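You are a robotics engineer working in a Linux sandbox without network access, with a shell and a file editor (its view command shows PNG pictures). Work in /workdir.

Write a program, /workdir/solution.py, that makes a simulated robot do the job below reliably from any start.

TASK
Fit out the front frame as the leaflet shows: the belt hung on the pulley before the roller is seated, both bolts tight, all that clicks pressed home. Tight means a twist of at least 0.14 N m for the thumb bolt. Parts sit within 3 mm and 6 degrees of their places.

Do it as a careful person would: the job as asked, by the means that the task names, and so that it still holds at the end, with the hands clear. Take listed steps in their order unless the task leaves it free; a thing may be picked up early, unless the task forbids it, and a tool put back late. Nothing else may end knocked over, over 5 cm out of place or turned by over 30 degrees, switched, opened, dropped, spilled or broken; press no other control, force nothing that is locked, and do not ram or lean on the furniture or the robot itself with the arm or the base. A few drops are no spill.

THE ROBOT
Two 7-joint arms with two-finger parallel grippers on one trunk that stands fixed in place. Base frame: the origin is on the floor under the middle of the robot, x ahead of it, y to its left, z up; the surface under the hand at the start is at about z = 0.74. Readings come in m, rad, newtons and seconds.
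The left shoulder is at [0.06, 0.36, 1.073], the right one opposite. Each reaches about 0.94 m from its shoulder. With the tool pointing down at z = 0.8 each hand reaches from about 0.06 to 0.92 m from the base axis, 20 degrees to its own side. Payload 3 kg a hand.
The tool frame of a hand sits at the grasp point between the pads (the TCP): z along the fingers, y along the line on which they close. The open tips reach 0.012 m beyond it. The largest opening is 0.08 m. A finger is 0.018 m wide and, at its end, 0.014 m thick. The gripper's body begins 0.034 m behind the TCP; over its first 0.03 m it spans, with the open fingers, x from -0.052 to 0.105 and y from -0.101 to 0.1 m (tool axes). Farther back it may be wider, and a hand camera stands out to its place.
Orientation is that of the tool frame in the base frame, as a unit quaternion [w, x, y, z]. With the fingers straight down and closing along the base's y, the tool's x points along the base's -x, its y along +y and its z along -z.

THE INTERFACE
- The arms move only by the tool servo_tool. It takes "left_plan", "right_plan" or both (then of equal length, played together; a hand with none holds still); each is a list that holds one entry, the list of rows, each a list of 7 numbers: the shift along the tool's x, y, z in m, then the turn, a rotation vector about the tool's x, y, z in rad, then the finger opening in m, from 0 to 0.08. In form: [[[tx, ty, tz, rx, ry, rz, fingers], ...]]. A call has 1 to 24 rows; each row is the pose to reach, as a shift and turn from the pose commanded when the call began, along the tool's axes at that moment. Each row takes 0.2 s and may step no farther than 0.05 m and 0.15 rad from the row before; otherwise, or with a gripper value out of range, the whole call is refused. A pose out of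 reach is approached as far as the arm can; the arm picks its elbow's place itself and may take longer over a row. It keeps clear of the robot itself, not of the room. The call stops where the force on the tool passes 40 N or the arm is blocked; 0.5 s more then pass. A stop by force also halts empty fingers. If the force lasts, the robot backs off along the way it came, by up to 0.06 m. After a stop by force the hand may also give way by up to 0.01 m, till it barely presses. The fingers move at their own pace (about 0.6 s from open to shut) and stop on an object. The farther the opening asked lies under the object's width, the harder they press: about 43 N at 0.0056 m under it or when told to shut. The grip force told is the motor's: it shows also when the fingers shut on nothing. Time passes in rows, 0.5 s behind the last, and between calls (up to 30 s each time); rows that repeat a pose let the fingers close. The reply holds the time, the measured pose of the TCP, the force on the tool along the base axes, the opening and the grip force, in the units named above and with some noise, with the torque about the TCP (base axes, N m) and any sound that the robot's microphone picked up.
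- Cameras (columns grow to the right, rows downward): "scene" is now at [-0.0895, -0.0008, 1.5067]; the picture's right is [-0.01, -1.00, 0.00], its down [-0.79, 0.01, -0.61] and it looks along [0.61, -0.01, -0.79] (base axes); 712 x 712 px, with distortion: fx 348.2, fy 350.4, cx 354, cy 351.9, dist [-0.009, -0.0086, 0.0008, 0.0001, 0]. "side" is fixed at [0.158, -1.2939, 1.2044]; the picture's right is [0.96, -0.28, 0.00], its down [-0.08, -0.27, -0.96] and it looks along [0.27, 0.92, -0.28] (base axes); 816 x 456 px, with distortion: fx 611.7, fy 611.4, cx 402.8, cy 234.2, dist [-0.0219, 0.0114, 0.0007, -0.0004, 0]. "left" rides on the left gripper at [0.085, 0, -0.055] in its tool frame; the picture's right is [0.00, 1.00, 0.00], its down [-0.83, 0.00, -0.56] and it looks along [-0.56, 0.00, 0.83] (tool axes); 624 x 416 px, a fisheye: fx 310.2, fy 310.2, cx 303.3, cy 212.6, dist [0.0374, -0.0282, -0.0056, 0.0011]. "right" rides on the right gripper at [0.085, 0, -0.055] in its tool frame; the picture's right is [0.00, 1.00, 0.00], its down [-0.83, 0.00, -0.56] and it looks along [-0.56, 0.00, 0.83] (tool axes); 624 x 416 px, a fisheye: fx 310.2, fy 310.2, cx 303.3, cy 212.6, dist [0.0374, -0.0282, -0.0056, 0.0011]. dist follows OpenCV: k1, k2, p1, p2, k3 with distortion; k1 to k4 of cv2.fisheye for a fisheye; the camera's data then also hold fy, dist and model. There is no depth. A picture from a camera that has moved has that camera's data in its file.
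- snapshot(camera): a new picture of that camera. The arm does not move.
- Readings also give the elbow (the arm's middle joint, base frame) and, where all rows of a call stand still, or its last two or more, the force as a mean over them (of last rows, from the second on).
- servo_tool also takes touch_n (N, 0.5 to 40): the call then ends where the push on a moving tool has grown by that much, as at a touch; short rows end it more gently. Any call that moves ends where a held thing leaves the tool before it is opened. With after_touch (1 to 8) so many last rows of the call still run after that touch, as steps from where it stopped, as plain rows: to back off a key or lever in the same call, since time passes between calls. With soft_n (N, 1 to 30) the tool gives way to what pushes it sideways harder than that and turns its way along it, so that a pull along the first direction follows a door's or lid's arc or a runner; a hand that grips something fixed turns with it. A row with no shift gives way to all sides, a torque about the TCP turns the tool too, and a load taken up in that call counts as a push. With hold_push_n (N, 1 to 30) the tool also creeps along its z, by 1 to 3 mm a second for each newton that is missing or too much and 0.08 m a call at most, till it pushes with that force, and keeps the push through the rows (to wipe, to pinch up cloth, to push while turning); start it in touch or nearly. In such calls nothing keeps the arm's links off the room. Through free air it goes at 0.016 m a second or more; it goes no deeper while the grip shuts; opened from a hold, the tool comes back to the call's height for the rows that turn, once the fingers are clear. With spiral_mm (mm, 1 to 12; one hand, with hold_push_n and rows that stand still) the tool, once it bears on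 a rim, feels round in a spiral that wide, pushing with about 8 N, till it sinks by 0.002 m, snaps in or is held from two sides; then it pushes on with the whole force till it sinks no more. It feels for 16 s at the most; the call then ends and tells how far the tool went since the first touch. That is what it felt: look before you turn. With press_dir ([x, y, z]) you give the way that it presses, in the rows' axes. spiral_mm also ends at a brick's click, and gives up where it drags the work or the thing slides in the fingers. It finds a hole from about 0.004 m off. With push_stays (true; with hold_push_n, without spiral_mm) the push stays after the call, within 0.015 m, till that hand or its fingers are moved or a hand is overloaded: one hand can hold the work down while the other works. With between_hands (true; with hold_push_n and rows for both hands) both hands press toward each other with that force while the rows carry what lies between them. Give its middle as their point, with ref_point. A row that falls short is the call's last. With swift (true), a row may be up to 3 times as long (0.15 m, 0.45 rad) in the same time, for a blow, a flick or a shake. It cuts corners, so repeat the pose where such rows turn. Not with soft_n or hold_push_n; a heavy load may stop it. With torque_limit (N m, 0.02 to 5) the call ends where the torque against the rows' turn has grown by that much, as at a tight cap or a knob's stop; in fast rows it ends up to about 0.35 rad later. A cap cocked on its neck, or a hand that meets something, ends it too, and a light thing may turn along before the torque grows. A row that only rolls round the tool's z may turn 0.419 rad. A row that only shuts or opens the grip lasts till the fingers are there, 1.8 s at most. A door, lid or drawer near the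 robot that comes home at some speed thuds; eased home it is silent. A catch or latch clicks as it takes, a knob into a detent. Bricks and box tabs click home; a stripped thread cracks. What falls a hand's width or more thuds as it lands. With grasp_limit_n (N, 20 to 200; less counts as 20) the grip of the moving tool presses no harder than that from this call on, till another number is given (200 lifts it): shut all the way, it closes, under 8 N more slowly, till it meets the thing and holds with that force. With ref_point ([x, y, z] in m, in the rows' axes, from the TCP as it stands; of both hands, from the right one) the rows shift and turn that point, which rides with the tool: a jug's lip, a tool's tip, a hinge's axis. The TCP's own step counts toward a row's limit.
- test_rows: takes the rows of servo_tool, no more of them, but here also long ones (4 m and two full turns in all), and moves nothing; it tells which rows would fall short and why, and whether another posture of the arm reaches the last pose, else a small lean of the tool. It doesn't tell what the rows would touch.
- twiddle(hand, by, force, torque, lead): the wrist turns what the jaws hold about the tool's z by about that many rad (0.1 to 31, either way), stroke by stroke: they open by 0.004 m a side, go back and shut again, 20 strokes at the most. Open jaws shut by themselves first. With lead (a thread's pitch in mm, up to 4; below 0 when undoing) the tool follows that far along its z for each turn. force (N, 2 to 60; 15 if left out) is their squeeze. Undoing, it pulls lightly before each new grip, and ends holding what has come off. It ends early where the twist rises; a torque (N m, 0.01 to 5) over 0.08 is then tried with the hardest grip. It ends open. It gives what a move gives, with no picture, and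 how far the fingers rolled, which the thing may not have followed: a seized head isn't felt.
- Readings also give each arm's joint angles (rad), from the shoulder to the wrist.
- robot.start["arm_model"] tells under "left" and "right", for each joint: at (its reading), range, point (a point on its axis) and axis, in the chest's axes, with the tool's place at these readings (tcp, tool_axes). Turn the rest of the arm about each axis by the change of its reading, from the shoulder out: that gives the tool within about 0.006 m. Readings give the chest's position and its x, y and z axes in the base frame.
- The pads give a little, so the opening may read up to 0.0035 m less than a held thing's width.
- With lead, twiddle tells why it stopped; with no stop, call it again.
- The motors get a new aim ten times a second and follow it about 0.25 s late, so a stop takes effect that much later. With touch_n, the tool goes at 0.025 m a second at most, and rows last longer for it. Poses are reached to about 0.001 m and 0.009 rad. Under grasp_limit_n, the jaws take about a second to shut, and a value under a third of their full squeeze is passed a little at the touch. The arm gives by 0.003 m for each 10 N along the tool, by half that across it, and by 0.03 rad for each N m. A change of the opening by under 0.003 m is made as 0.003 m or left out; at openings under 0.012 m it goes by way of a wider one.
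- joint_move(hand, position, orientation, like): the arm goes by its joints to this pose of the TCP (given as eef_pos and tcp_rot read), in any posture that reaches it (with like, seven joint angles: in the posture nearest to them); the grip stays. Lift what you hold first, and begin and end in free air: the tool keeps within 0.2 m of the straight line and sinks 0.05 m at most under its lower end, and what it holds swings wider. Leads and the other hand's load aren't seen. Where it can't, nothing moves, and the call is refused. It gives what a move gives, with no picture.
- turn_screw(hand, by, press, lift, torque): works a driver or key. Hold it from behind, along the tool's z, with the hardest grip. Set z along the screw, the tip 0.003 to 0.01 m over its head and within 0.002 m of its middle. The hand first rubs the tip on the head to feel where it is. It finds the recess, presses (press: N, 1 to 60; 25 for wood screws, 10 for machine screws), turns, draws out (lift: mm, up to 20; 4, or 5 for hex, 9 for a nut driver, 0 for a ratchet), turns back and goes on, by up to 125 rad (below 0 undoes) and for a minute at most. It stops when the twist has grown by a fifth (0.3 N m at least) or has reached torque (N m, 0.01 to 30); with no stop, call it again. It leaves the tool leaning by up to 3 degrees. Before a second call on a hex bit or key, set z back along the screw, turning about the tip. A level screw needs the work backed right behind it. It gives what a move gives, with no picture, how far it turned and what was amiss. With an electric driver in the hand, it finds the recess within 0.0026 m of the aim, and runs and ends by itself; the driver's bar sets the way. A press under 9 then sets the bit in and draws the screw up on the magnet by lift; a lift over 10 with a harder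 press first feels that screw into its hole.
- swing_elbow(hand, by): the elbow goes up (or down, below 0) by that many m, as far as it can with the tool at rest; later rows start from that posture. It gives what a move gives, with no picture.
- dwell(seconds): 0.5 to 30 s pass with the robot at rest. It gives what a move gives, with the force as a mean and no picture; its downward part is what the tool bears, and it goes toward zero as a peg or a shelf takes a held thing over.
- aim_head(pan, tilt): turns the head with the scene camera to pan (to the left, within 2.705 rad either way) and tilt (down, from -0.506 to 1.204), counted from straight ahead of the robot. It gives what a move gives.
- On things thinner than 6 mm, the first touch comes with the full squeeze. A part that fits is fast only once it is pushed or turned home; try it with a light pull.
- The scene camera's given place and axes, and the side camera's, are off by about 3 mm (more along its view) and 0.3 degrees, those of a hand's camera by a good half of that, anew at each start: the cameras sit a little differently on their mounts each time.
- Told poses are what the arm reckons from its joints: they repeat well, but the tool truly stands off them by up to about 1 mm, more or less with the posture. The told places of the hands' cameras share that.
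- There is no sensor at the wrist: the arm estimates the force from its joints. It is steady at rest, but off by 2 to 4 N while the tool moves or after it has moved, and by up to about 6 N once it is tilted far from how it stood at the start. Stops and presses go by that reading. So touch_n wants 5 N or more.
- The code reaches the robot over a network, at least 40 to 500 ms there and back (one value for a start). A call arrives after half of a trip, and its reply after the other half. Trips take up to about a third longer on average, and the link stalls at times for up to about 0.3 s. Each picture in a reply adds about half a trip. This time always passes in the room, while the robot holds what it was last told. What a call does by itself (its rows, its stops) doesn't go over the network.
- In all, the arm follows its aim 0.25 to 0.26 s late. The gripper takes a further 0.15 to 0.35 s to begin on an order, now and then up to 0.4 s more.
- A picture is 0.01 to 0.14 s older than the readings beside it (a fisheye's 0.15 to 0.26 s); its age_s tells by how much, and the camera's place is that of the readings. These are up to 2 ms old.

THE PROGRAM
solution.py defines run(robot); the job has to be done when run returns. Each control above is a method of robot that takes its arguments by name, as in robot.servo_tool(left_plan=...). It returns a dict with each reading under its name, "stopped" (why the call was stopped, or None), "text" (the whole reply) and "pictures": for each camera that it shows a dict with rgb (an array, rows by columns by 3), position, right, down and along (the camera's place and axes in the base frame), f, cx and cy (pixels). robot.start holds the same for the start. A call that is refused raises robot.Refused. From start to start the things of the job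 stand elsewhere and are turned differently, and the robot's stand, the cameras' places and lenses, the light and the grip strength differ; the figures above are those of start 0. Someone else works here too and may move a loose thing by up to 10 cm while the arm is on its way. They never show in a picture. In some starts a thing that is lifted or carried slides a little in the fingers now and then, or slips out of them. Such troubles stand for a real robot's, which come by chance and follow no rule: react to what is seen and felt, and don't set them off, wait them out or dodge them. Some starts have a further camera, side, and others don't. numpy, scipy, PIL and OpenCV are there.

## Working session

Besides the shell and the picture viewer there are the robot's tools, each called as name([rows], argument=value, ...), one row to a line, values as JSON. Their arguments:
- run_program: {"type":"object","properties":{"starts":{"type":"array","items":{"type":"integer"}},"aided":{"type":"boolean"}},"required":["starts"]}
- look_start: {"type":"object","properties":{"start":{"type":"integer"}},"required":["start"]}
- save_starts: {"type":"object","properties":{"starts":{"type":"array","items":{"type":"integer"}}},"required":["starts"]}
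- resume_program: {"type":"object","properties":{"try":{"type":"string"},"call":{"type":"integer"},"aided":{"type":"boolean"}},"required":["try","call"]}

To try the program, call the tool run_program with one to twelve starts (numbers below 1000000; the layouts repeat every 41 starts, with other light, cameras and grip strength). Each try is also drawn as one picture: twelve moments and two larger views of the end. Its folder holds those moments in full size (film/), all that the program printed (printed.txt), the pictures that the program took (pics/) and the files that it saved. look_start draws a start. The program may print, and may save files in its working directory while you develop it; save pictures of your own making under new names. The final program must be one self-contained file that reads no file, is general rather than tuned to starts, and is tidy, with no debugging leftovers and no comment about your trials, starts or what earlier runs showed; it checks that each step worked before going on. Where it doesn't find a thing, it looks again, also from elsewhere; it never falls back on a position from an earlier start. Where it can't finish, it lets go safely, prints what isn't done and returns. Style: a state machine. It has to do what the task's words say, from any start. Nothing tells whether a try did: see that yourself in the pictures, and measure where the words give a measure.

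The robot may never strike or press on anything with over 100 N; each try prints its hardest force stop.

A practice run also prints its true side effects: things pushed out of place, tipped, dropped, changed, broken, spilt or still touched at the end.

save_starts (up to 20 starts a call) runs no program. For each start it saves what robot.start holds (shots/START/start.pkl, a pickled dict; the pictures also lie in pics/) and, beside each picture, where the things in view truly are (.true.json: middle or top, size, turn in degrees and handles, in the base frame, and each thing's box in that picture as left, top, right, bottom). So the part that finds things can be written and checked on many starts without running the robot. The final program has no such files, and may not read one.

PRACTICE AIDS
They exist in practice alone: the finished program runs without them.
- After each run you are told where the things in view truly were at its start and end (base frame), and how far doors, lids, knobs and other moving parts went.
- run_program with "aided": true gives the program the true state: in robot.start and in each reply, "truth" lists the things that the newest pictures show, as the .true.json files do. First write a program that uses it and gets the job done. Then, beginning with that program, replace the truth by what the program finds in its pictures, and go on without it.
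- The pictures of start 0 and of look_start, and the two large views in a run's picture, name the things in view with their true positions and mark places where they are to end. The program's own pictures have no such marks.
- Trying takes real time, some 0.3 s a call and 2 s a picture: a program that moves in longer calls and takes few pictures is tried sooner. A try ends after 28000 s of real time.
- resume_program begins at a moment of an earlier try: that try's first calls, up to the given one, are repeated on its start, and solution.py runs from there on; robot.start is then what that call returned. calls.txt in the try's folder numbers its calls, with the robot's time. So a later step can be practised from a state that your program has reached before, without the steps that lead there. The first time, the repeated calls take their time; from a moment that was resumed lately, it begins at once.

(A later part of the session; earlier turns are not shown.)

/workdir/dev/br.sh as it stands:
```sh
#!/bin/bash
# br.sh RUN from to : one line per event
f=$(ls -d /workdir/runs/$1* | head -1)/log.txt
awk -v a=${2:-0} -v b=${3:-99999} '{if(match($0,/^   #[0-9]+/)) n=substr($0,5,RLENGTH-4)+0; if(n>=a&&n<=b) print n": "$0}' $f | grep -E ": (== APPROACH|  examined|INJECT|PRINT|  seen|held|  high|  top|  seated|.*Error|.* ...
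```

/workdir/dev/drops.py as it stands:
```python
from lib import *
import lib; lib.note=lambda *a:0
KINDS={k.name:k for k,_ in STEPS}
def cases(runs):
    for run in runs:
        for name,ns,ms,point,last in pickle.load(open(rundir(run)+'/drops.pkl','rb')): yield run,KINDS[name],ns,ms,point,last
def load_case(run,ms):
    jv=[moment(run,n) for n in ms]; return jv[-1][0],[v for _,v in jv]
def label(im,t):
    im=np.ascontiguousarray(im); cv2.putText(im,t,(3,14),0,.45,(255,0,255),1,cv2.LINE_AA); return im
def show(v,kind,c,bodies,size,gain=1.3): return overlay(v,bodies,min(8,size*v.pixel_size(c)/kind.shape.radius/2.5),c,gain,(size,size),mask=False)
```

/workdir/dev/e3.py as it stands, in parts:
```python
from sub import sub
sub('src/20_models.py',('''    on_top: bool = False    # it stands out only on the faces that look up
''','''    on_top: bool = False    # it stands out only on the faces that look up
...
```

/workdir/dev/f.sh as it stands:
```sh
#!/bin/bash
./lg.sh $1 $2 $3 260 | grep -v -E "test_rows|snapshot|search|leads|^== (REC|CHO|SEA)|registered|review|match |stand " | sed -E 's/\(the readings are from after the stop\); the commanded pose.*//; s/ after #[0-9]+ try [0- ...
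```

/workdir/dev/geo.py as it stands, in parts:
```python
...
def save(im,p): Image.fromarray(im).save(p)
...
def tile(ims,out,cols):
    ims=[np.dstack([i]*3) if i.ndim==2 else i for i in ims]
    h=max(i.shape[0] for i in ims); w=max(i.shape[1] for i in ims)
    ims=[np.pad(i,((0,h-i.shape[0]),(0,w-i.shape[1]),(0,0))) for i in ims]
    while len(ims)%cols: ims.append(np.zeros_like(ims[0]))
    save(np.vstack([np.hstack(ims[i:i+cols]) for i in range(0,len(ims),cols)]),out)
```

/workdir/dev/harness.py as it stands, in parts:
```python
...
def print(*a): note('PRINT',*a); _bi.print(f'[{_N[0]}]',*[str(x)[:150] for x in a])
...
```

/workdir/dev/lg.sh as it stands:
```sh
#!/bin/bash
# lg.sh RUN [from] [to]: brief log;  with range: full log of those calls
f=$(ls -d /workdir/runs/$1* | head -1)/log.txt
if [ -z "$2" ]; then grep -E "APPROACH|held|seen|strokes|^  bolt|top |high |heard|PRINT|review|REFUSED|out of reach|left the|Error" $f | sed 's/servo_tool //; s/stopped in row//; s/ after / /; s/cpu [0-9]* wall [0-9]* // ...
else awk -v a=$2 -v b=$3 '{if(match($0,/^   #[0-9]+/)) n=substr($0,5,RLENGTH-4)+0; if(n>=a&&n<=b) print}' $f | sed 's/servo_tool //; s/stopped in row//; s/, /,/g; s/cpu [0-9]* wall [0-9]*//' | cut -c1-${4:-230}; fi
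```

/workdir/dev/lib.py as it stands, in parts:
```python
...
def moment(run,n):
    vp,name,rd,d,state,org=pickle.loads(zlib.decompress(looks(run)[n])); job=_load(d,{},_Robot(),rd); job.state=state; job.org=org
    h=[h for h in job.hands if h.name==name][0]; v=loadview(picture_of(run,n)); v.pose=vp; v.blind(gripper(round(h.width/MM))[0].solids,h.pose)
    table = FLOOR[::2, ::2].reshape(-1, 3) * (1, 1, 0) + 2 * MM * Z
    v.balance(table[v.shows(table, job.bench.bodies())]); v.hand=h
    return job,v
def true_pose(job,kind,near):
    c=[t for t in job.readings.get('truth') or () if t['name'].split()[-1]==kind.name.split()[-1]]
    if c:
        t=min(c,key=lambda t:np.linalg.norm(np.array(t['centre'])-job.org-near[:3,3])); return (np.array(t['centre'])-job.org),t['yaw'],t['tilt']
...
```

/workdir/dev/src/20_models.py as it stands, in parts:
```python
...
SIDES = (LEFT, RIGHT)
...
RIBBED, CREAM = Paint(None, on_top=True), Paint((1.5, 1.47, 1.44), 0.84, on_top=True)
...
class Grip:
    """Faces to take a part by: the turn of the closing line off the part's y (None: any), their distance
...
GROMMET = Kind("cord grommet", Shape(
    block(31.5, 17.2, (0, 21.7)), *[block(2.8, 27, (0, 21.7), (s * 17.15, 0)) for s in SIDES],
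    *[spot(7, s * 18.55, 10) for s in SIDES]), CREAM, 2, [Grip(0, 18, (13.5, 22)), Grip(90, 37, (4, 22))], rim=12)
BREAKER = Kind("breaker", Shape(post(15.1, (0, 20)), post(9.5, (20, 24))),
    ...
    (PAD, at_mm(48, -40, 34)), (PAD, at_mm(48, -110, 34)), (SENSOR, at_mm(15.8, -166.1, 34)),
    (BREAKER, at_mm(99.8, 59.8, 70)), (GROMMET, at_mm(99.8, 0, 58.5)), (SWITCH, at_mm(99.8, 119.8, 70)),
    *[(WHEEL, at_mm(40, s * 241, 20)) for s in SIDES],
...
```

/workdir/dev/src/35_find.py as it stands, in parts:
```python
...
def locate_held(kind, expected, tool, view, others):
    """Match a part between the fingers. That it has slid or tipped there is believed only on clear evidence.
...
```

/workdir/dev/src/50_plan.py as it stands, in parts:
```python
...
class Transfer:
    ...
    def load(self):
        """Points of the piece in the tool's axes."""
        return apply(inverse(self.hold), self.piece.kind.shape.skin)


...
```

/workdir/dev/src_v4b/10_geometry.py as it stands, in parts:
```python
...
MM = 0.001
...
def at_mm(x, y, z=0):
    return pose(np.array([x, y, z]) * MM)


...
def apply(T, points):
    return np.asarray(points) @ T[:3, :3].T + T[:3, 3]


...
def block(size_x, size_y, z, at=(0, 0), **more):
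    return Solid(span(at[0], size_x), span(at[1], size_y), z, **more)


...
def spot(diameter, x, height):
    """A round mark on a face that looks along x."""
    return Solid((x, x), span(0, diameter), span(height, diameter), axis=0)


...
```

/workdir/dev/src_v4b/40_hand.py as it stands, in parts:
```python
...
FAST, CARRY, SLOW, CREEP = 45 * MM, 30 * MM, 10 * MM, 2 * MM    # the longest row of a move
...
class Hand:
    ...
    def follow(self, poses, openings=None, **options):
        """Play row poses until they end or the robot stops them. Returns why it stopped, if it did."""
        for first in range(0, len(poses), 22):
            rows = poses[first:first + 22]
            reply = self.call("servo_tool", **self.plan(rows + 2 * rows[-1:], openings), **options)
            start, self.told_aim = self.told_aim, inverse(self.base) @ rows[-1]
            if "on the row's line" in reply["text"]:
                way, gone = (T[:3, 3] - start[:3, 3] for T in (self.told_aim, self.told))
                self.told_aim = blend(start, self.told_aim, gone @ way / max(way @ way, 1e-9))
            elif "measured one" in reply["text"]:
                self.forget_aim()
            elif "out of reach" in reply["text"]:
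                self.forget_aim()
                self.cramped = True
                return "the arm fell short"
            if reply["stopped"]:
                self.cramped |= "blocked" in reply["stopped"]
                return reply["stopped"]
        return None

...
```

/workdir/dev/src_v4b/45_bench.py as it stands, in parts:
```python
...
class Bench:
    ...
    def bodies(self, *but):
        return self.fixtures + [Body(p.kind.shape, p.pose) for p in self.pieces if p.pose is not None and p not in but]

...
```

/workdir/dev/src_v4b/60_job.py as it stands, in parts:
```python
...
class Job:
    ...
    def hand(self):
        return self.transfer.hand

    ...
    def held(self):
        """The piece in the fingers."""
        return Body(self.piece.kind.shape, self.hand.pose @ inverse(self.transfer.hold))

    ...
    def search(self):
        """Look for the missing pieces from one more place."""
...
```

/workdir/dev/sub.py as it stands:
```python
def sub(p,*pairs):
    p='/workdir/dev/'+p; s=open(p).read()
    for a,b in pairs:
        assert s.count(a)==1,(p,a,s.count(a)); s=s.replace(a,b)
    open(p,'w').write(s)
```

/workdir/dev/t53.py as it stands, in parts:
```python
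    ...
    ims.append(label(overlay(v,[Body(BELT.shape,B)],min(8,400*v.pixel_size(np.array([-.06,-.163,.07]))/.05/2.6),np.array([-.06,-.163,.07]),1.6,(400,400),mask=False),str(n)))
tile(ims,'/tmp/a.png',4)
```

```bash
cd /workdir/dev; for r in 65 56; do echo "--- $r"; awk '/^== CARRY cord/{on=1} /^== (ADVANCE)/{on=0} on' ../runs/042_start$r/log.txt | cut -c1-220 | sed -E 's/ +/ /g; s/servo_tool //' | head -40; done; grep -H "belt off" ../runs/042*/log.txt
```

```text
--- 65
== CARRY cord grommet after #49 try 1 cpu 21 wall 121
 #50 right rows=6 t=156 p=[-143.6, 278.7, 53.0] F=[0, 1, -1] w=16.2 g=39 
 #51 right rows=24 t=162 p=[93.9, 12.3, 128.1] F=[1, 0, 0] w=16.2 g=39 
 #52 right rows=4 t=164 p=[100.1, 0.2, 109.6] F=[1, 1, 0] w=16.2 g=39 
 #53 snapshot right 
 TRUE cord grommet [98.0, 2.0, 93.0] yaw -90.00 tilt 1 [0.822, 0.844]
held 2.01 [0.4, 0.3, 0.9] 2.12 [-0.4, 1.9, -0.7] 2.12 [-0.4, 1.9, -0.7]
== LOWER cord grommet after #53 try 1 cpu 22 wall 131
 #54 right rows=4 t=166 p=[100.1, -0.2, 104.0] F=[0, -1, 0] w=16.2 g=39 
 #55 right rows=14 touch_n=8 t=169 p=[99.9, 0.1, 97.0] F=[-1, 0, 1] w=16.2 g=40 stopped in row 7 (right hand): TOUCH
 high 11.37
 #56 right rows=8 hold_push_n=12 spiral_mm=4 t=180 p=[99.5, -0.5, 96.4] F=[0, 0, 0] w=16.2 g=39 the right tool went since the first touch: [-0.0003, -0.0007, -0.0006] | stopped in row 8 (right hand): it sank
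 #57 right rows=23 touch_n=27 t=185 p=[101.3, -0.8, 85.2] F=[1, 0, 2] w=16.4 g=39 stopped in row 20 (right hand): TOUCH
 high -0.43
== RELEASE cord grommet after #57 try 1 cpu 22 wall 149
 #58 right rows=6 t=187 p=[100.0, -0.9, 84.0] F=[0, 1, 1] w=25.4 g=0 
 #59 right rows=9 t=190 p=[100.9, -0.6, 135.4] F=[0, -1, 0] w=25.4 g=0 
== PRESS cord grommet after #59 try 1 cpu 22 wall 151
 #60 right rows=6 t=192 p=[99.5, -0.0, 107.9] F=[0, 0, 0] w=0.0 g=28 
 #61 right rows=16 touch_n=8 t=195 p=[99.8, -0.3, 92.3] F=[0, 0, 1] w=0.0 g=28 stopped in row 12 (right hand): TOUCH
 top 0.06
 #62 right rows=23 touch_n=27 t=199 p=[99.8, -0.2, 92.1] F=[0, -1, 1] w=0.0 g=28 stopped in row 12 (right hand): TOUCH
 top -0.14
 #63 right rows=8 t=201 p=[100.3, 0.2, 131.2] F=[0, 1, 0] w=0.0 g=28 
--- 56
== CARRY cord grommet after #58 try 2 cpu 42 wall 163
 #59 right rows=6 t=193 p=[-144.8, 202.8, 52.7] F=[-1, -1, -2] w=42.2 g=30 
 #60 right rows=24 t=199 p=[160.4, -8.7, 241.7] F=[0, 0, -2] w=41.8 g=29 
 #61 right rows=24 t=205 p=[305.7, -330.8, 103.4] F=[0, -2, 0] w=41.8 g=30 
 #62 right rows=5 t=207 p=[310.4, -358.9, 51.8] F=[0, 0, 0] w=41.8 g=30 
 #63 snapshot right 
 TRUE cord grommet [309.0, -363.0, 34.0] yaw 43.00 tilt 1 [0.763, 0.785]
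held 0.62 [0.2, 0.0, 0.1] 0.88 [-1.8, -6.0, -0.2] 0.97 [-5.0, 2.1, 20.0]
== LOWER cord grommet after #63 try 2 cpu 43 wall 178
 #64 right rows=4 t=210 p=[310.0, -359.0, 44.1] F=[0, 0, 0] w=41.8 g=29 
 #65 right rows=14 touch_n=8 t=213 p=[311.3, -358.2, 27.2] F=[-3, 1, 5] w=41.8 g=29 
== RELEASE cord grommet after #65 try 2 cpu 43 wall 182
 #66 right rows=6 t=216 p=[311.3, -358.4, 27.3] F=[-2, 0, 0] w=53.7 g=0 
 #67 right rows=9 t=219 p=[310.9, -358.5, 77.9] F=[0, -2, -4] w=53.7 g=0 
== EXAMINE cord grommet after #67 try 2 cpu 43 wall 186
 #68 test_rows right rows=5 every row is in reach
 #69 right rows=14 t=223 p=[300.0, -354.1, 83.2] F=[-1, -1, 0] w=79.9 g=0 
 #70 snapshot right 
 TRUE cord grommet [310.0, -363.0, 11.0] yaw 44.00 tilt 0 [0.74, 0.762]
 registered [0.0, 0.0, 0.0, 0.0, 0.0, 0.0] score 0.00 points 0
 #71 test_rows right rows=10 every row is in reach
 #72 right rows=24 t=230 p=[294.8, -358.8, 82.2] F=[1, 1, 0] w=79.9 g=0 
 #73 right rows=3 t=232 p=[294.8, -358.2, 82.5] F=[0, 0, 0] w=79.9 g=0 
 #74 snapshot right 
 TRUE cord grommet [310.0, -363.0, 11.0] yaw 44.00 tilt 0 [0.74, 0.762]
 registered [0.0, -0.0, -0.0, 0.0, 0.0, 0.0] score 0.00 points 0
 #75 test_rows right rows=5 every row is in reach
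 #76 right rows=15 t=236 p=[301.9, -376.0, 82.0] F=[1, -2, -1] w=79.9 g=0 
 #77 snapshot right 
 TRUE cord grommet [310.0, -363.0, 11.0] yaw 44.00 tilt 0 [0.74, 0.762]
 examined cord grommet [309.5, -363.1, -0.6, -0.0, 0.0, 133.6] centre [ 310. -363. 10.] tilt 0.00 1.70 1.00
== SEARCH cord grommet after #77 try 2 cpu 53 wall 207
== CHOOSE cord grommet after #77 try 2 cpu 53 wall 207
 #78 test_rows right rows=10 every row is in reach
== APPROACH cord grommet after #78 try 3 cpu 53 wall 211 | right cost 3.55 piece [309.5, -363.1, -0.6, -0.0, 0.0, 133.6] hold [-0.0, -1.0, 18.4, 15.7, -15.7, 89.0] open 49.00 way 2 
 #79 right rows=7 t=249 p=[308.9, -364.2, 87.5] F=[0, -3, 0] w=79.9 g=0 
 #80 snapshot right 
 TRUE cord grommet [310.0, -363.0, 11.0] yaw 44.00 tilt 0 [0.74, 0.762]
 registered [0.0, 0.0, -0.0, 0.0, 0.0, 0.0] score 0.00 points 0
 seen [-0.1, 0.3, -0.1, -0.0, 0.0, -0.1] 1.64 1.00
../runs/042_start56/log.txt:  belt off [  -2.2 -172.2  -54.2] 89.99
../runs/042_start56/log.txt:  belt off [  -2.2 -219.   -54.2] 89.99
../runs/042_start56/log.txt:  belt off [-0.5 -1.   0.8] 0.59
../runs/042_start65/log.txt:  belt off [  -6.1 -195.   -54.3] 89.98
../runs/042_start65/log.txt:  belt off [ 0.5 -0.6  0.8] 0.28
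../runs/042_start67/log.txt:  belt off [  10.  -168.2  -53.6] 89.98
../runs/042_start67/log.txt:  belt off [  10.  -215.4  -53.6] 89.98
../runs/042_start67/log.txt:  belt off [0.5 4.8 3.7] 4.18
../runs/042_start67/log.txt:  belt off [ 0.1 -1.1  0.8] 0.57
../runs/042_start68/log.txt:  belt off [   7.8 -213.6  -54.1] 89.99
../runs/042_start68/log.txt:  belt off [ 0.2 -4.4  0.7] 0.36
../runs/042_start68/log.txt:  belt off [0.1 5.  3.3] 5.24
../runs/042_start68/log.txt:  belt off [ 0.1 -0.1  0.5] 0.08
```

```bash
cd /workdir/dev && ./br.sh 042_start67 40 260 170 | grep -E "APPROACH|PRINT|examined|high|top|held" | head -50; for r in 56 68; do echo "--- $r"; awk '/^== LOWER cord/{on=1} /^== (RELEASE)/{on=0} on' ../runs/042_start$r/log.txt | cut -c1-220 | sed -E 's/ +/ /g; s/servo_tool //' | tail -6; done
```

```text
40: examined cord grommet [164. 228. 17.] tilt 73.99 0.75 1.00
53: examined cord grommet [-274. -123. 17.] tilt 23.33 0.23 1.00
67: examined cord grommet [ 243. -467. 22.] tilt 60.90 0.42 1.00
83: examined cord grommet [129. 125. 19.] tilt 89.70 0.50 0.92
97: examined cord grommet [167. 216. 24.] tilt 52.42 0.72 0.98
111: examined cord grommet [-196. -454. 19.] tilt 91.81 0.50 1.00
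126: examined cord grommet [ 127. -119. 23.] tilt 93.23 0.75 0.88
127: > breaker try 1 | left cost 2.96 [-181.1,-272.3,0] hold [0.5,0,22.4,0,10,0] open 28.00 way 2  seen [0.5,-0.1,0,0,0,0] 1.41 1.00; held 1.56 [0.7,0.1,-0.3] 1.57 [0.9,0
192: PRINT cord grommet,grasp: the fingers closed to 4 mm
204: examined cord grommet [-171. 178. 11.] tilt 0.01 1.63 1.00
208: > cord grommet try 5 | left cost 11.20 [-170.7,177.8,0] hold [-2.2,0,29.7,0,-25,0] open 31.71 way 4 aside seen [0.1,0.2,0,0,0,-0.8] 1.03 1.00; held 1.47 [-0.3,-0.1,0
231: examined cord grommet [219. 375. 11.] tilt 0.04 1.72 1.00
232: > cord grommet try 6 | left cost 0.85 [218.8,374.9,0] hold [0,0,25.5,0,0,0] open 30.00 way 2  seen [0.1,-0.1,0,0,0,-0.1] 1.63 1.00; held 2.15 [0.6,0.4,0.1] 2.25 [-0.
--- 56
 #87 right rows=4 t=272 p=[100.0, -3.1, 95.2] F=[-2, -2, 0] w=35.4 g=30 
 #88 right rows=15 touch_n=8 t=275 p=[100.0, -2.8, 87.6] F=[-2, -2, 1] w=35.4 g=30 stopped in row 8 (right hand): TOUCH
 high 11.49
 #89 right rows=8 hold_push_n=12 spiral_mm=4 t=285 p=[99.5, -1.0, 75.8] F=[0, -3, 2] w=35.4 g=30 the right tool went since the first touch: [-0.0008, 0.0019, -0.0119] | stopped in row 8 (right hand): it sank
 #90 right rows=23 touch_n=27 t=288 p=[99.5, -0.9, 75.8] F=[1, -3, 2] w=35.4 g=30 stopped in row 11 (right hand): TOUCH
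 high -0.31
--- 68
 #51 right rows=4 t=133 p=[98.2, -8.0, 101.7] F=[2, 0, 2] w=35.0 g=31 
 #52 right rows=15 touch_n=8 t=135 p=[98.7, -8.6, 94.8] F=[2, -1, 2] w=35.0 g=33 stopped in row 8 (right hand): TOUCH
 high 11.48
 #53 right rows=8 hold_push_n=12 spiral_mm=4 t=145 p=[99.2, -7.3, 82.8] F=[2, -2, 2] w=36.5 g=32 the right tool went since the first touch: [0.0009, 0.0014, -0.0118] | stopped in row 8 (right hand): it sank 
 #54 right rows=23 touch_n=27 t=148 p=[99.7, -7.2, 82.7] F=[1, -2, 3] w=36.5 g=32 stopped in row 13 (right hand): TOUCH
 high -0.62
```

```bash
cd /workdir/dev && for f in ../runs/03[4-8]*/log.txt ../runs/042*/log.txt; do echo -n "$(basename $(dirname $f)): "; awk '/^== APPROACH cord/{match($0,/hold \[[^]]*\]/); h=substr($0,RSTART,RLENGTH); a=/aside/} /^== LOWER cord/{on=!a; if(on) printf "%s ",h} /^== (RELEASE|RECOVER)/{on=0} on&&/high/{printf "h%s ",$2} on&&/spiral/{match($0,/touch: \[[^]]*\]/); printf "S%s ",substr($0,RSTART+7,RLENGTH-7); sub(/.*\): /,""); printf "%s ",substr($0,1,14)}' $f; echo; done | grep hold | sed -E 's/\.0\b//g; s/, /,/g' | cut -c1-200
```

```text
035_start29: hold [-0,0,25.5,0,-0,0] h10.96 S[0.0019,0.0006,-0.0122] it sank and be h-1.43 
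035_start30: hold [-0,0,25.5,0,-0,0] h11.54 S[0.0006,-0.0005,-0.012] it sank and be h-0.56 
035_start31: hold [7.2,0,28.2,0,48,0] h-1.51 h-1.61 
035_start33: hold [-6.4,0,28.3,0,-28,0] h12.24 S[0.0023,0.0014,-0.0122] it sank and be h-0.06 
035_start34: hold [-0,0,25.5,0,-0,0] h11.14 S[0.0018,0.0011,-0.0118] it sank and be h-0.86 
035_start35: hold [1,0,27.9,0,20,0] h11.73 S[0.0009,-0.0006,-0.0122] it sank and be h-0.47 
035_start36: hold [-0.5,0,26.9,0,-10,0] h12.01 S[0.0015,0.0008,-0.0118] it sank and be h-0.09 
035_start37: hold [6.5,0,28.4,0,30,0] h-0.89 h-0.89 
037_start38: hold [0.5,0,26.9,0,10,0] h13.52 S[-0.0012,-0.0019,-0.0121] it sank and be h1.22 
037_start39: hold [1.9,0,28.5,0,40,0] h-0.92 
037_start43: hold [0.5,0,26.9,0,10,0] h10.61 S[0.0001,0.0004,-0.0002]    #144 servo_ h6.61 h-1.49 
037_start44: hold [0.5,0,26.9,0,10,0] h11.06 S[0.0014,0.0001,0] it sank and be h0.06 
037_start47: hold [-0,0,25.5,0,-0,0] h10.84 S[0.0021,-0.0003,-0.0117] it sank and be h-1.06 
037_start48: hold [-0,0,25.5,0,-0,0] h10.61 S[0.0023,-0.001,-0.0121] it sank and be h-1.79 
037_start52: hold [-0,0,25.5,0,-0,0] h11.24 S[-0.0015,0.0001,-0.0119] it sank and be h-0.96 
037_start53: hold [1.9,0,28.5,0,40,0] h0.61 h0.21 
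037_start74: hold [-6.4,0,28.3,0,-28,0] h11.98 S[0.0024,0.0001,-0.0108] it sank and be h0.98 
038_start41: hold [-1.4,0,28.3,0,-28,0] h11.83 S[0.0019,0.0003,-0.0118] it sank and be h-0.17 
038_start45: hold [-0,0,25.5,0,-0,0] h10.56 S[0.002,0.0012,-0.0118] it sank and be h-1.54 
038_start46: hold [-0,0,25.5,0,-0,0] h11.01 S[-0.0087,-0.0031,0.0001]    #193 servo_ h11.21 S[-0.0114,-0.0002,-0.0003]    #196 servo_ hold [-0,0,25.5,0,-0,0] hold [-0,0,25.5,0,-0,0] h11.04 S[0.0007,-0
038_start49: hold [-1,0,27.9,0,-20,0] h12.25 S[0.0009,0.0006,-0.0119] it sank and be h0.45 
038_start50: hold [0.5,0,26.9,0,10,0] h10.87 S[0.0003,0.0006,-0.0001] it sank and be h0.47 
038_start51: hold [1.5,0,28.4,0,30,0] h0.32 h0.12 
038_start54: hold [-0,0,25.5,0,-0,0] h11.63 S[0.0004,0.0004,-0.0119] it sank and be h-0.27 
038_start55: hold [1,0,27.9,0,20,0] h11.33 S[0.0004,-0.0018,-0.0003] it sank and be h-0.07 
038_start57: hold [-0,0,25.5,0,-0,0] h-0.31 h-0.31 
038_start59: hold [-1.4,0,28.3,0,-28,0] h11.83 S[0.0017,0.0003,-0.0117] it sank and be h-0.07 
042_start56: hold [-0,-1,18.4,15.7,-15.7,89] h11.49 S[-0.0008,0.0019,-0.0119] it sank and be h-0.31 
042_start65: hold [0.5,0,26.9,0,10,0] h11.37 S[-0.0003,-0.0007,-0.0006] it sank and be h-0.43 
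042_start67: hold [-0,0,25.5,0,-0,0] h11.16 S[-0.0003,0.0009,0.0001]    #244 servo_ h6.56 h-0.84 
042_start68: hold [-0,-6.4,26.5,22,-22,88] h11.48 S[0.0009,0.0014,-0.0118] it sank and be h-0.62 
```

```bash
cd /workdir/dev && ./f.sh 038_start46 184 198 260; grep -h -A3 "^== CARRY cord" ../runs/038_start46/log.txt >/dev/null; for f in ../runs/03[5-8]*/log.txt ../runs/042*/log.txt; do awk -v n=$(basename $(dirname $f)) '/^== APPROACH cord/{match($0,/hold \[[^]]*\]/); h=substr($0,RSTART,RLENGTH); a=/aside/; hand=$14} /^== CARRY cord/{on=!a} /^== LOWER/{on=0} on&&/servo/{match($0,/p=\[[^]]*\]/); p=substr($0,RSTART,RLENGTH)} on&&/TRUE cord/{t=$4 $5 $6 " " $8} on&&/^held/{print n,hand,h,p,t,$2,$3,$4,$5,$6,$7,$8}' $f; done | sed -E 's/\.0+\b//g; s/, /,/g'
```

```text
TRUE cord grommet [-188,371,11] yaw 87 tilt 0
seen [0.1,0.1,0.1,-0,-0,0.3] 1.51 1
== GRASP cord grommet 
#185 right r20 tn8 p=[-188.1,371,25.9] F=[0,0,0] w=30.1 g=0 
#186 right r6 p=[-188.1,371,25.9] F=[1,0,0] w=16.3 g=33 
== CARRY cord grommet 
#187 right r6 p=[-188.2,371.2,50.6] F=[1,-2,-2] w=16.3 g=33 
#188 right r24 p=[35.1,142.4,127.8] F=[0,0,1] w=16.3 g=33 
#189 right r14 p=[98.9,-0.3,108] F=[0,-1,0] w=16.3 g=33 
TRUE cord grommet [100,0,94] yaw -90 tilt 0
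held 2.30 [-2,-0.3,0.1] 2.32 [-2.3,-0.1,0.3] 2.32 [-2.3,-0.1,0.3]
== LOWER cord grommet 
#191 right r4 p=[96.9,-1.3,101.3] F=[0,-1,0] w=16.3 g=33 
#192 right r14 tn8 p=[97.1,-1,94.7] F=[1,-1,1] w=16.3 g=33  7: TOUCH
high 11.01
#193 right r8 hold_push_n=12 spiral_mm=4 p=[88.3,-4.3,94.8] F=[6,-5,8] w=16.3 g=32 the right tool went since the first touch: [-0.0087,-0.0031,0.0001]
#194 right r5 p=[95.6,1.4,97.5] F=[-1,-1,-1] w=16.3 g=33 
#195 right r13 tn8 p=[96.1,1.2,94.9] F=[1,-1,0] w=16.3 g=33  5: TOUCH
high 11.21
#196 right r8 hold_push_n=12 spiral_mm=7 p=[84.9,1.6,94.6] F=[3,-7,9] w=16.3 g=33 the right tool went since the first touch: [-0.0114,-0.0002,-0.0003]
PRINT cord grommet,lower: it does not sink into its seat
== CARRY cord grommet 
#197 right r8 p=[95.4,2,129.6] F=[1,-1,-1] w=16.3 g=33 
#198 right r24 p=[278.5,-343.7,259.4] F=[0,0,0] w=16.3 g=33 

035_start29 left hold [-0,0,25.5,0,-0,0] p=[99.4,0.4,107.6] [100,1,94] 91 2.06 [-1.2,0.1,-0.7] 2.11 [-2.2,0.9,
035_start30 left hold [-0,0,25.5,0,-0,0] p=[98.9,-0.5,107.5] [100,0,93] 90 2.24 [-2.3,-0.1,-0] 2.26 [-2.6,0.2,
035_start31 left hold [7.2,0,28.2,0,48,0] p=[92.8,0.4,110.4] [99,0,94] 90 2.18 [-0.3,-0.3,-0.2] 2.18 [-0.5,-0.2,
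035_start33 left hold [-6.4,0,28.3,0,-28,0] p=[92.9,-0.6,110.8] [98,-1,93] 89 1.80 [-0.7,-0.2,0.5] 1.82 [-0.8,-0.1,
035_start34 left hold [-0,0,25.5,0,-0,0] p=[99.8,-0.2,107.5] [100,1,94] 90 2.34 [-0.8,-0,0.3] 2.30 [-1.6,0.8,
035_start35 right hold [1,0,27.9,0,20,0] p=[98.9,0.7,110.7] [99,0,94] -90 2.16 [-1,0.1,-0.4] 2.17 [-1.9,1,
035_start36 left hold [-0.5,0,26.9,0,-10,0] p=[99,-0.4,109.6] [100,0,95] 90 1.98 [-0.9,-0.1,0.1] 1.97 [-1.7,0.8,
035_start37 right hold [6.5,0,28.4,0,30,0] p=[106.8,0.2,110.7] [101,-1,94] -90 1.92 [-0.8,-0.1,-0.4] 1.93 [-0.9,0,
037_start38 right hold [0.5,0,26.9,0,10,0] p=[100.6,0.6,110.1] [100,0,93] -89 2.11 [-0.6,0.1,0.9] 2.12 [-1.6,2,
037_start39 left hold [1.9,0,28.5,0,40,0] p=[98.5,0.5,111.5] [97,-1,94] 90 1.10 [-0.7,-0.1,1.3] 1.77 [-2.2,-1.9,
037_start43 right hold [0.5,0,26.9,0,10,0] p=[100.3,0.7,110.5] [98,2,93] -90 0.96 [0.5,0.1,0.5] 1.99 [0,2.9,
037_start44 right hold [0.5,0,26.9,0,10,0] p=[100,-0.1,108.9] [98,1,92] -90 2.11 [0.6,0.2,1] 2.12 [-0.4,2,
037_start47 left hold [-0,0,25.5,0,-0,0] p=[100.1,0.3,107.5] [99,0,94] 90 2.27 [0.5,0,0.7] 2.26 [-0.1,0.7,
037_start48 right hold [-0,0,25.5,0,-0,0] p=[99.9,-0.1,107.6] [100,0,94] -90 2.21 [-1.3,-0.3,-1] 2.37 [-1.1,-1,
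037_start52 left hold [-0,0,25.5,0,-0,0] p=[99.9,-0.1,107.9] [100,1,94] -90 1.98 [-0.3,0.1,0.1] 1.99 [-0.4,0.2,
037_start53 right hold [1.9,0,28.5,0,40,0] p=[98,0.1,110.3] [100,0,91] 90 1.78 [-0.2,0.4,0.4] 1.88 [-1.1,1.1,
037_start74 left hold [-6.4,0,28.3,0,-28,0] p=[92.9,0.2,109.1] [99,-1,94] 90 0.53 [-0.9,-0,-0.3] 1.90 [-2.4,-1.1,
038_start41 right hold [-1.4,0,28.3,0,-28,0] p=[99.3,-0.3,110.9] [100,0,94] 90 1.97 [-0.8,0.2,0.3] 2.10 [-1.5,0.8,
038_start45 left hold [-0,0,25.5,0,-0,0] p=[99.9,-0.2,107.6] [99,-1,94] 90 2.07 [0,-0.1,-0.9] 2.10 [-1.1,0.8,
038_start46 right hold [-0,0,25.5,0,-0,0] p=[98.9,-0.3,108] [100,0,94] -90 2.30 [-2,-0.3,0.1] 2.32 [-2.3,-0.1,
038_start46 right hold [-0,0,25.5,0,-0,0] p=[287.9,-415.8,47.6] [288,-416,34] -130 1.99 [-0.1,0.1,-0.1] 1.98 [-0.8,0.8,
038_start46 right hold [-0,0,25.5,0,-0,0] p=[101,0.4,107.7] [101,1,94] -90 2.10 [-1.3,-0.3,-1.3] 2.26 [-1.7,-0.2,
038_start49 right hold [-1,0,27.9,0,-20,0] p=[98.4,-0.7,110.1] [100,-1,93] 90 1.82 [-1.2,0.2,0.3] 1.85 [-2,1,
038_start50 right hold [0.5,0,26.9,0,10,0] p=[100.1,-0.2,109.3] [99,1,92] -89 1.98 [0.1,0.2,0.5] 2.08 [-1.5,1.9,
038_start51 left hold [1.5,0,28.4,0,30,0] p=[98.1,-0.3,110.6] [100,1,93] 90 1.85 [0.5,0.2,0.6] 1.98 [-0.3,1.1,
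038_start54 right hold [-0,0,25.5,0,-0,0] p=[100.2,-0.3,108.2] [99,-1,93] -90 2.12 [0.6,0.3,0.9] 2.03 [-1.2,2.8,
038_start55 right hold [1,0,27.9,0,20,0] p=[99.7,0.7,110.6] [98,2,93] -90 2 [-0.2,0.2,1.4] 2.21 [-1,2,
038_start57 left hold [-0,0,25.5,0,-0,0] p=[99.6,-0.1,107.9] [101,1,93] 90 2.06 [-2.1,-0,-0.2] 2.13 [-3.1,1,
038_start59 left hold [-1.4,0,28.3,0,-28,0] p=[98.1,0.2,110.3] [99,-1,93] 90 1.90 [-0.2,0,-0.1] 1.93 [-0.8,0.6,
042_start56 right hold [-0,-1,18.4,15.7,-15.7,89] p=[100.5,-1.3,101.2] [101,0,95] 90 1.90 [-1.8,-0.1,-0.1] 1.96 [-2.3,0.1,
042_start65 right hold [0.5,0,26.9,0,10,0] p=[100.1,0.2,109.6] [98,2,93] -90 2.01 [0.4,0.3,0.9] 2.12 [-0.4,1.9,
042_start67 left hold [-0,0,25.5,0,-0,0] p=[100.5,-0.3,108.4] [100,0,94] 90 2.15 [0.6,0.4,0.1] 2.25 [-0.7,1.7,
042_start68 right hold [-0,-6.4,26.5,22,-22,88] p=[99.1,-6,108.7] [100,1,94] 90 0.68 [0.2,0.1,0] 1.95 [-3.1,-0.2,
```

```bash
cd /workdir/dev && cat > t62.py <<'E'
import glob,re,collections,numpy as np
S=collections.defaultdict(list); N=collections.Counter(); F=collections.Counter()
for f in sorted(glob.glob('/workdir/runs/03[3-8]*/log.txt')+glob.glob('/workdir/runs/04[2-9]*/log.txt')):
    k=None
    for l in open(f):
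        if l.startswith('== APPROACH'): aside='aside' in l
        if l.startswith('=='):
            k=re.match(r'== LOWER (.*) after',l); k=k and not aside and k.group(1); first=True
        elif k and 'servo' in l and first:
            y=float(re.search(r'p=\[[^,]*, ([^,]*),',l).group(1)); k+=' L' if y>170 else ' R' if y<-180 else ''; N[k]+=1; first=False
        elif k and 'spiral' in l:
            m=re.search(r'first touch: (\[.*?\])',l)
            if m and ('it sank' in l or 'snap' in l): S[k].append(np.array(eval(m.group(1)))*1000)
            else: F[k]+=1
for k in N:
    a=np.array(S[k]).reshape(-1,3); print(f'{k:16s} n {N[k]} spirals {len(a)} other {F[k]}', *((a.mean(0).round(1),a.std(0).round(1)) if len(a) else ()))
E
python t62.py; grep -c "hood: not home" ../runs/03[3-9]*/printed.txt | grep -v ":0"; for f in ../runs/03[3-8]*/log.txt; do grep -B22 "PRINT hood: not home" $f | sed -E 's/ +/ /g; s/servo_tool //; s/\.0\b//g; s/, /,/g' | cut -c1-200; done | head -60
```

```text
roller           n 29 spirals 0 other 0
thumb bolt R     n 29 spirals 3 other 0 [ -1.2   0.6 -15. ] [0.5 1.2 0.3]
thumb bolt L     n 26 spirals 4 other 0 [  0.9  -1.8 -15.5] [1.2 0.5 0.2]
power module     n 27 spirals 2 other 0 [ -1.4   1.8 -12.2] [1.2 0.8 0.1]
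capacitor        n 27 spirals 6 other 0 [ 0.4  0.1 -8.9] [0.9 0.6 4.1]
motor pad        n 64 spirals 10 other 0 [-0.5 -0.1 -9.6] [0.9 0.7 3. ]
sensor           n 31 spirals 8 other 0 [ 0.3 -0.  -5.8] [0.9 0.7 7.6]
breaker          n 35 spirals 14 other 0 [-0.3  0.9 -5.7] [1.1 1.3 0.3]
cord grommet     n 32 spirals 23 other 4 [ 1.   0.2 -9.9] [1.1 1.  4.4]
switch           n 28 spirals 16 other 2 [ 0.2 -0.3 -3.8] [1.  0.7 2.4]
wheel L          n 34 spirals 0 other 0
wheel R          n 34 spirals 0 other 0
hood R           n 34 spirals 0 other 0
hood L           n 34 spirals 0 other 0
bumper L         n 24 spirals 10 other 0 [ 1.   1.4 -6.1] [1.4 1.3 2.5]
cushion L        n 26 spirals 3 other 1 [ 0.5 -0.4 -7.7] [1.  0.6 1.8]
bumper R         n 24 spirals 0 other 0
cushion R        n 24 spirals 2 other 0 [ 0.2  0.4 -3.5] [0.6 0.2 1.9]
motor pad R      n 1 spirals 0 other 0
cord grommet R   n 1 spirals 0 other 0
switch R         n 1 spirals 0 other 0
../runs/036_start36/printed.txt:1
../runs/039_start67/printed.txt:1
../runs/039_start68/printed.txt:1
 #643 left rows=15 t=1597 p=[40.7,241.3,102.6] F=[0,-2,-1] w=66 g=32 
 #644 snapshot left 
 TRUE wheel hood [41,248,96] yaw -78.00 tilt 0 [0.822,0.85]
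 TRUE wheel hood [40,-241,64] yaw -90.00 tilt 0 [0.79,0.818]
held 0.61 [0.2,0,0] 0.83 [4,-1.1,-0] 0.83 [4,-1.1,-0]
== LOWER hood after #644 try 1 cpu 346 wall 1761
 #645 left rows=4 t=1600 p=[40.8,241.2,96.8] F=[1,0,-2] w=66 g=31 
 #646 left rows=19 touch_n=8 t=1603 p=[41,239.4,76.8] F=[2,-2,0] w=66 g=31 stopped in row 14 (left hand): TOUCH
 high 5.81
 #647 left rows=23 touch_n=27 t=1606 p=[41.3,242.1,72.7] F=[-1,2,1] w=65 g=28 stopped in row 13 (left hand): TOUCH
 high 1.71
== RELEASE hood after #647 try 1 cpu 346 wall 1772
 #648 left rows=6 t=1608 p=[40.5,241.2,72.7] F=[0,1,-2] w=72 g=0 
 #649 left rows=8 t=1610 p=[40.2,241.3,120.7] F=[1,0,-2] w=72 g=0 
== PRESS hood after #649 try 1 cpu 346 wall 1775
 #650 left rows=4 t=1612 p=[40.2,240.8,113.9] F=[1,0,-1] w=0 g=25 
 #651 left rows=20 touch_n=8 t=1616 p=[40.9,241.2,96.7] F=[0,-1,0] w=0 g=24 stopped in row 13 (left hand): TOUCH
 top 6.74
 #652 left rows=23 touch_n=27 t=1618 p=[40.9,241.2,96.5] F=[0,-2,1] w=0 g=24 stopped in row 11 (left hand): TOUCH
 #653 left rows=23 touch_n=35 t=1622 p=[42.2,239.4,97] F=[3,-1,2] w=0 g=24 stopped in row 13 (left hand): TOUCH
 top 7.05
 #654 left rows=7 t=1624 p=[41.4,240.4,128] F=[0,0,-4] w=0 g=24 
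PRINT hood: not home
```

```bash
cd /workdir/dev && cat > ed.py <<'E'
from sub import sub
sub('src/20_models.py',
('''    block(31.5, 17.2, (0, 21.7)), *[block(2.8, 27, (0, 21.7), (s * 17.15, 0)) for s in SIDES],
    *[spot(7, s * 18.55, 10) for s in SIDES]), CREAM, 2, [Grip(0, 18, (13.5, 22)), Grip(90, 37, (4, 22))], rim=12)''',
'''    block(31, 17.2, (0, 21.7)), *[block(2.5, 27, (0, 21.7), (s * 16.75, 0)) for s in SIDES],
    *[spot(7, s * 18, 10) for s in SIDES]), CREAM, 2, [Grip(0, 18, (13.5, 22)), Grip(90, 36.5, (4, 22))], rim=12)'''),
("(GROMMET, at_mm(99.8, 0, 58.5))","(GROMMET, at_mm(100, 0, 58.5))"))
E
python ed.py; cat > t63.py <<'E'
import glob,json,sys,numpy as np
for run,org in (('039_start67',(.5,-.015,.74)),('039_start68',(.65,.035,.74))):
    out=[]
    for f in sorted(glob.glob(f'/workdir/runs/{run}/pics/*_[lr]*.json')):
        j=json.load(open(f)); p=(np.array(j['position'])-org)*1000; a=np.array(j['along']); q=p+a*105
        if abs(abs(q[1])-241)<25 and abs(q[0]-40)<35: out.append((f.split('/')[-1][:5],q.round().astype(int).tolist()))
    print(run,out)
E
python t63.py
cat > t64.py <<'E'
from drops import *
import re
R=[]
for f in sorted(glob.glob('/workdir/runs/03[78]*/log.txt')+glob.glob('/workdir/runs/042*/log.txt')):
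    run=f.split('/')[-2]; st=''
    for l in open(f):
        if l.startswith('=='): st=l
        m=re.match(r'\s+#(\d+) snapshot',l)
        if m: n=int(m.group(1))
        if l.startswith('held') and st.startswith('== CARRY cord'):
            job,v=moment(run,n)
            if job.transfer.aside: continue
            m=locate_held(GROMMET,job.held.pose,job.hand.pose,v,job.bench.bodies()); t=true_pose(job,GROMMET,m.pose)
            if t: R.append(np.r_[(apply(m.pose,GROMMET.shape.centre)-t[0])/MM,m.score,float(l.split()[1])])
R=np.array(R); print(len(R),R.mean(0),R.std(0))
E
OMP_NUM_THREADS=1 python t64.py
```

```text
039_start67 [('451_l', [12, 240, 69]), ('469_r', [14, -240, 70]), ('513_l', [14, 240, 123]), ('529_l', [37, 266, 71]), ('745_l', [19, 249, 72])]
039_start68 [('221_l', [12, 240, 67]), ('239_r', [15, -241, 70]), ('276_l', [41, 265, 70]), ('288_l', [15, 241, 122]), ('375_l', [38, 265, 71]), ('411_r', [13, -226, 164])]
24 [ 0.33 -0.1   0.03  2.06  1.83] [0.65 0.51 0.8  0.14 0.48]
```

```bash
cd /workdir/dev && cat > t65.py <<'E'
from drops import *
ims=[]
for run,a,b in (('039_start67',495,600),('039_start68',258,330)):
    fs=[f for f in sorted(glob.glob(f'/workdir/runs/{run}/pics/*_[lr]*.png')) if a<=int(f.split('/')[-1].split('_')[0])<=b][:9]
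    ims+=[label(cv2.resize(cv2.imread(f)[::-1,::-1,::-1],(468,312),interpolation=cv2.INTER_AREA),run[-2:]+' '+f.split('/')[-1]) for f in fs]
save(tile(ims,4),'/tmp/a.png') if 0 else cv2.imwrite('/tmp/a.png',tile(ims,4)[...,::-1])
E
OMP_NUM_THREADS=1 python t65.py
```

```text
Traceback (most recent call last):
  File "/workdir/dev/t65.py", line 6, in <module>
    save(tile(ims,4),'/tmp/a.png') if 0 else cv2.imwrite('/tmp/a.png',tile(ims,4)[...,::-1])
                                                                      ~~~~^^^^^^^
TypeError: tile() missing 1 required positional argument: 'cols'
```

View /tmp/a.png

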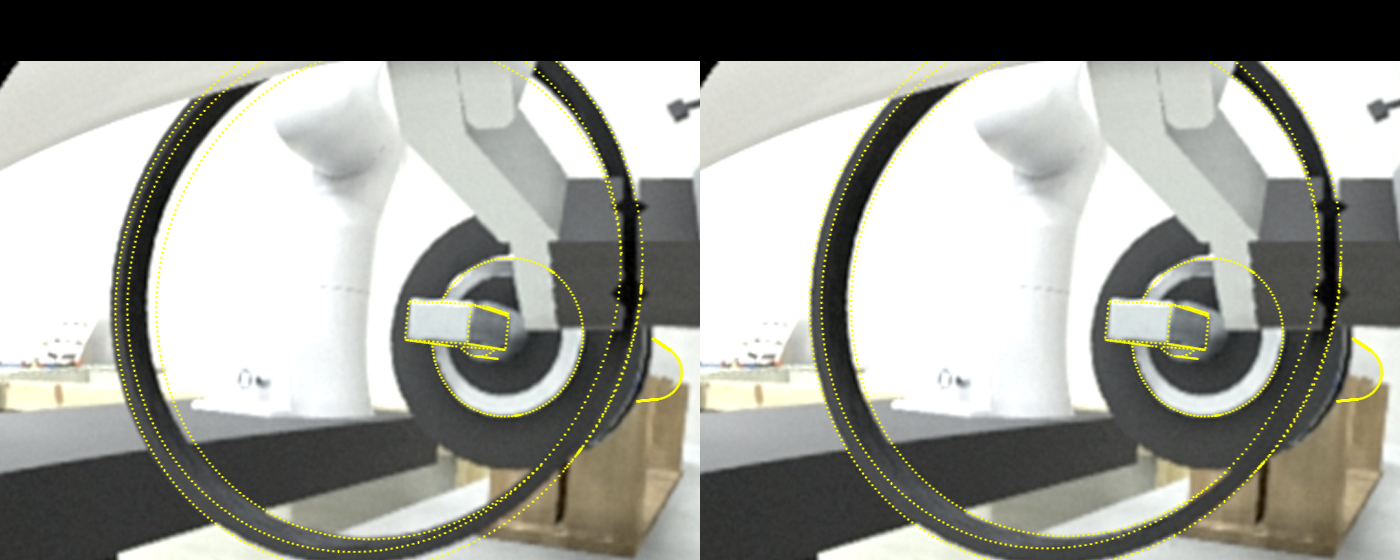

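```bash
cd /workdir/dev && grep -n "def tile" -A8 geo.py; sed -i '$d' t65.py && echo "tile(ims,'/tmp/a.png',4)" >> t65.py; grep -q "def tile(name" geo.py && sed -i "s#tile(ims,'/tmp/a.png',4)#tile('/tmp/a.png',ims,4)#" t65.py; OMP_NUM_THREADS=1 python t65.py
```

```text
72:def tile(ims,out,cols):
73-    ims=[np.dstack([i]*3) if i.ndim==2 else i for i in ims]
74-    h=max(i.shape[0] for i in ims); w=max(i.shape[1] for i in ims)
75-    ims=[np.pad(i,((0,h-i.shape[0]),(0,w-i.shape[1]),(0,0))) for i in ims]
76-    while len(ims)%cols: ims.append(np.zeros_like(ims[0]))
77-    save(np.vstack([np.hstack(ims[i:i+cols]) for i in range(0,len(ims),cols)]),out)
```

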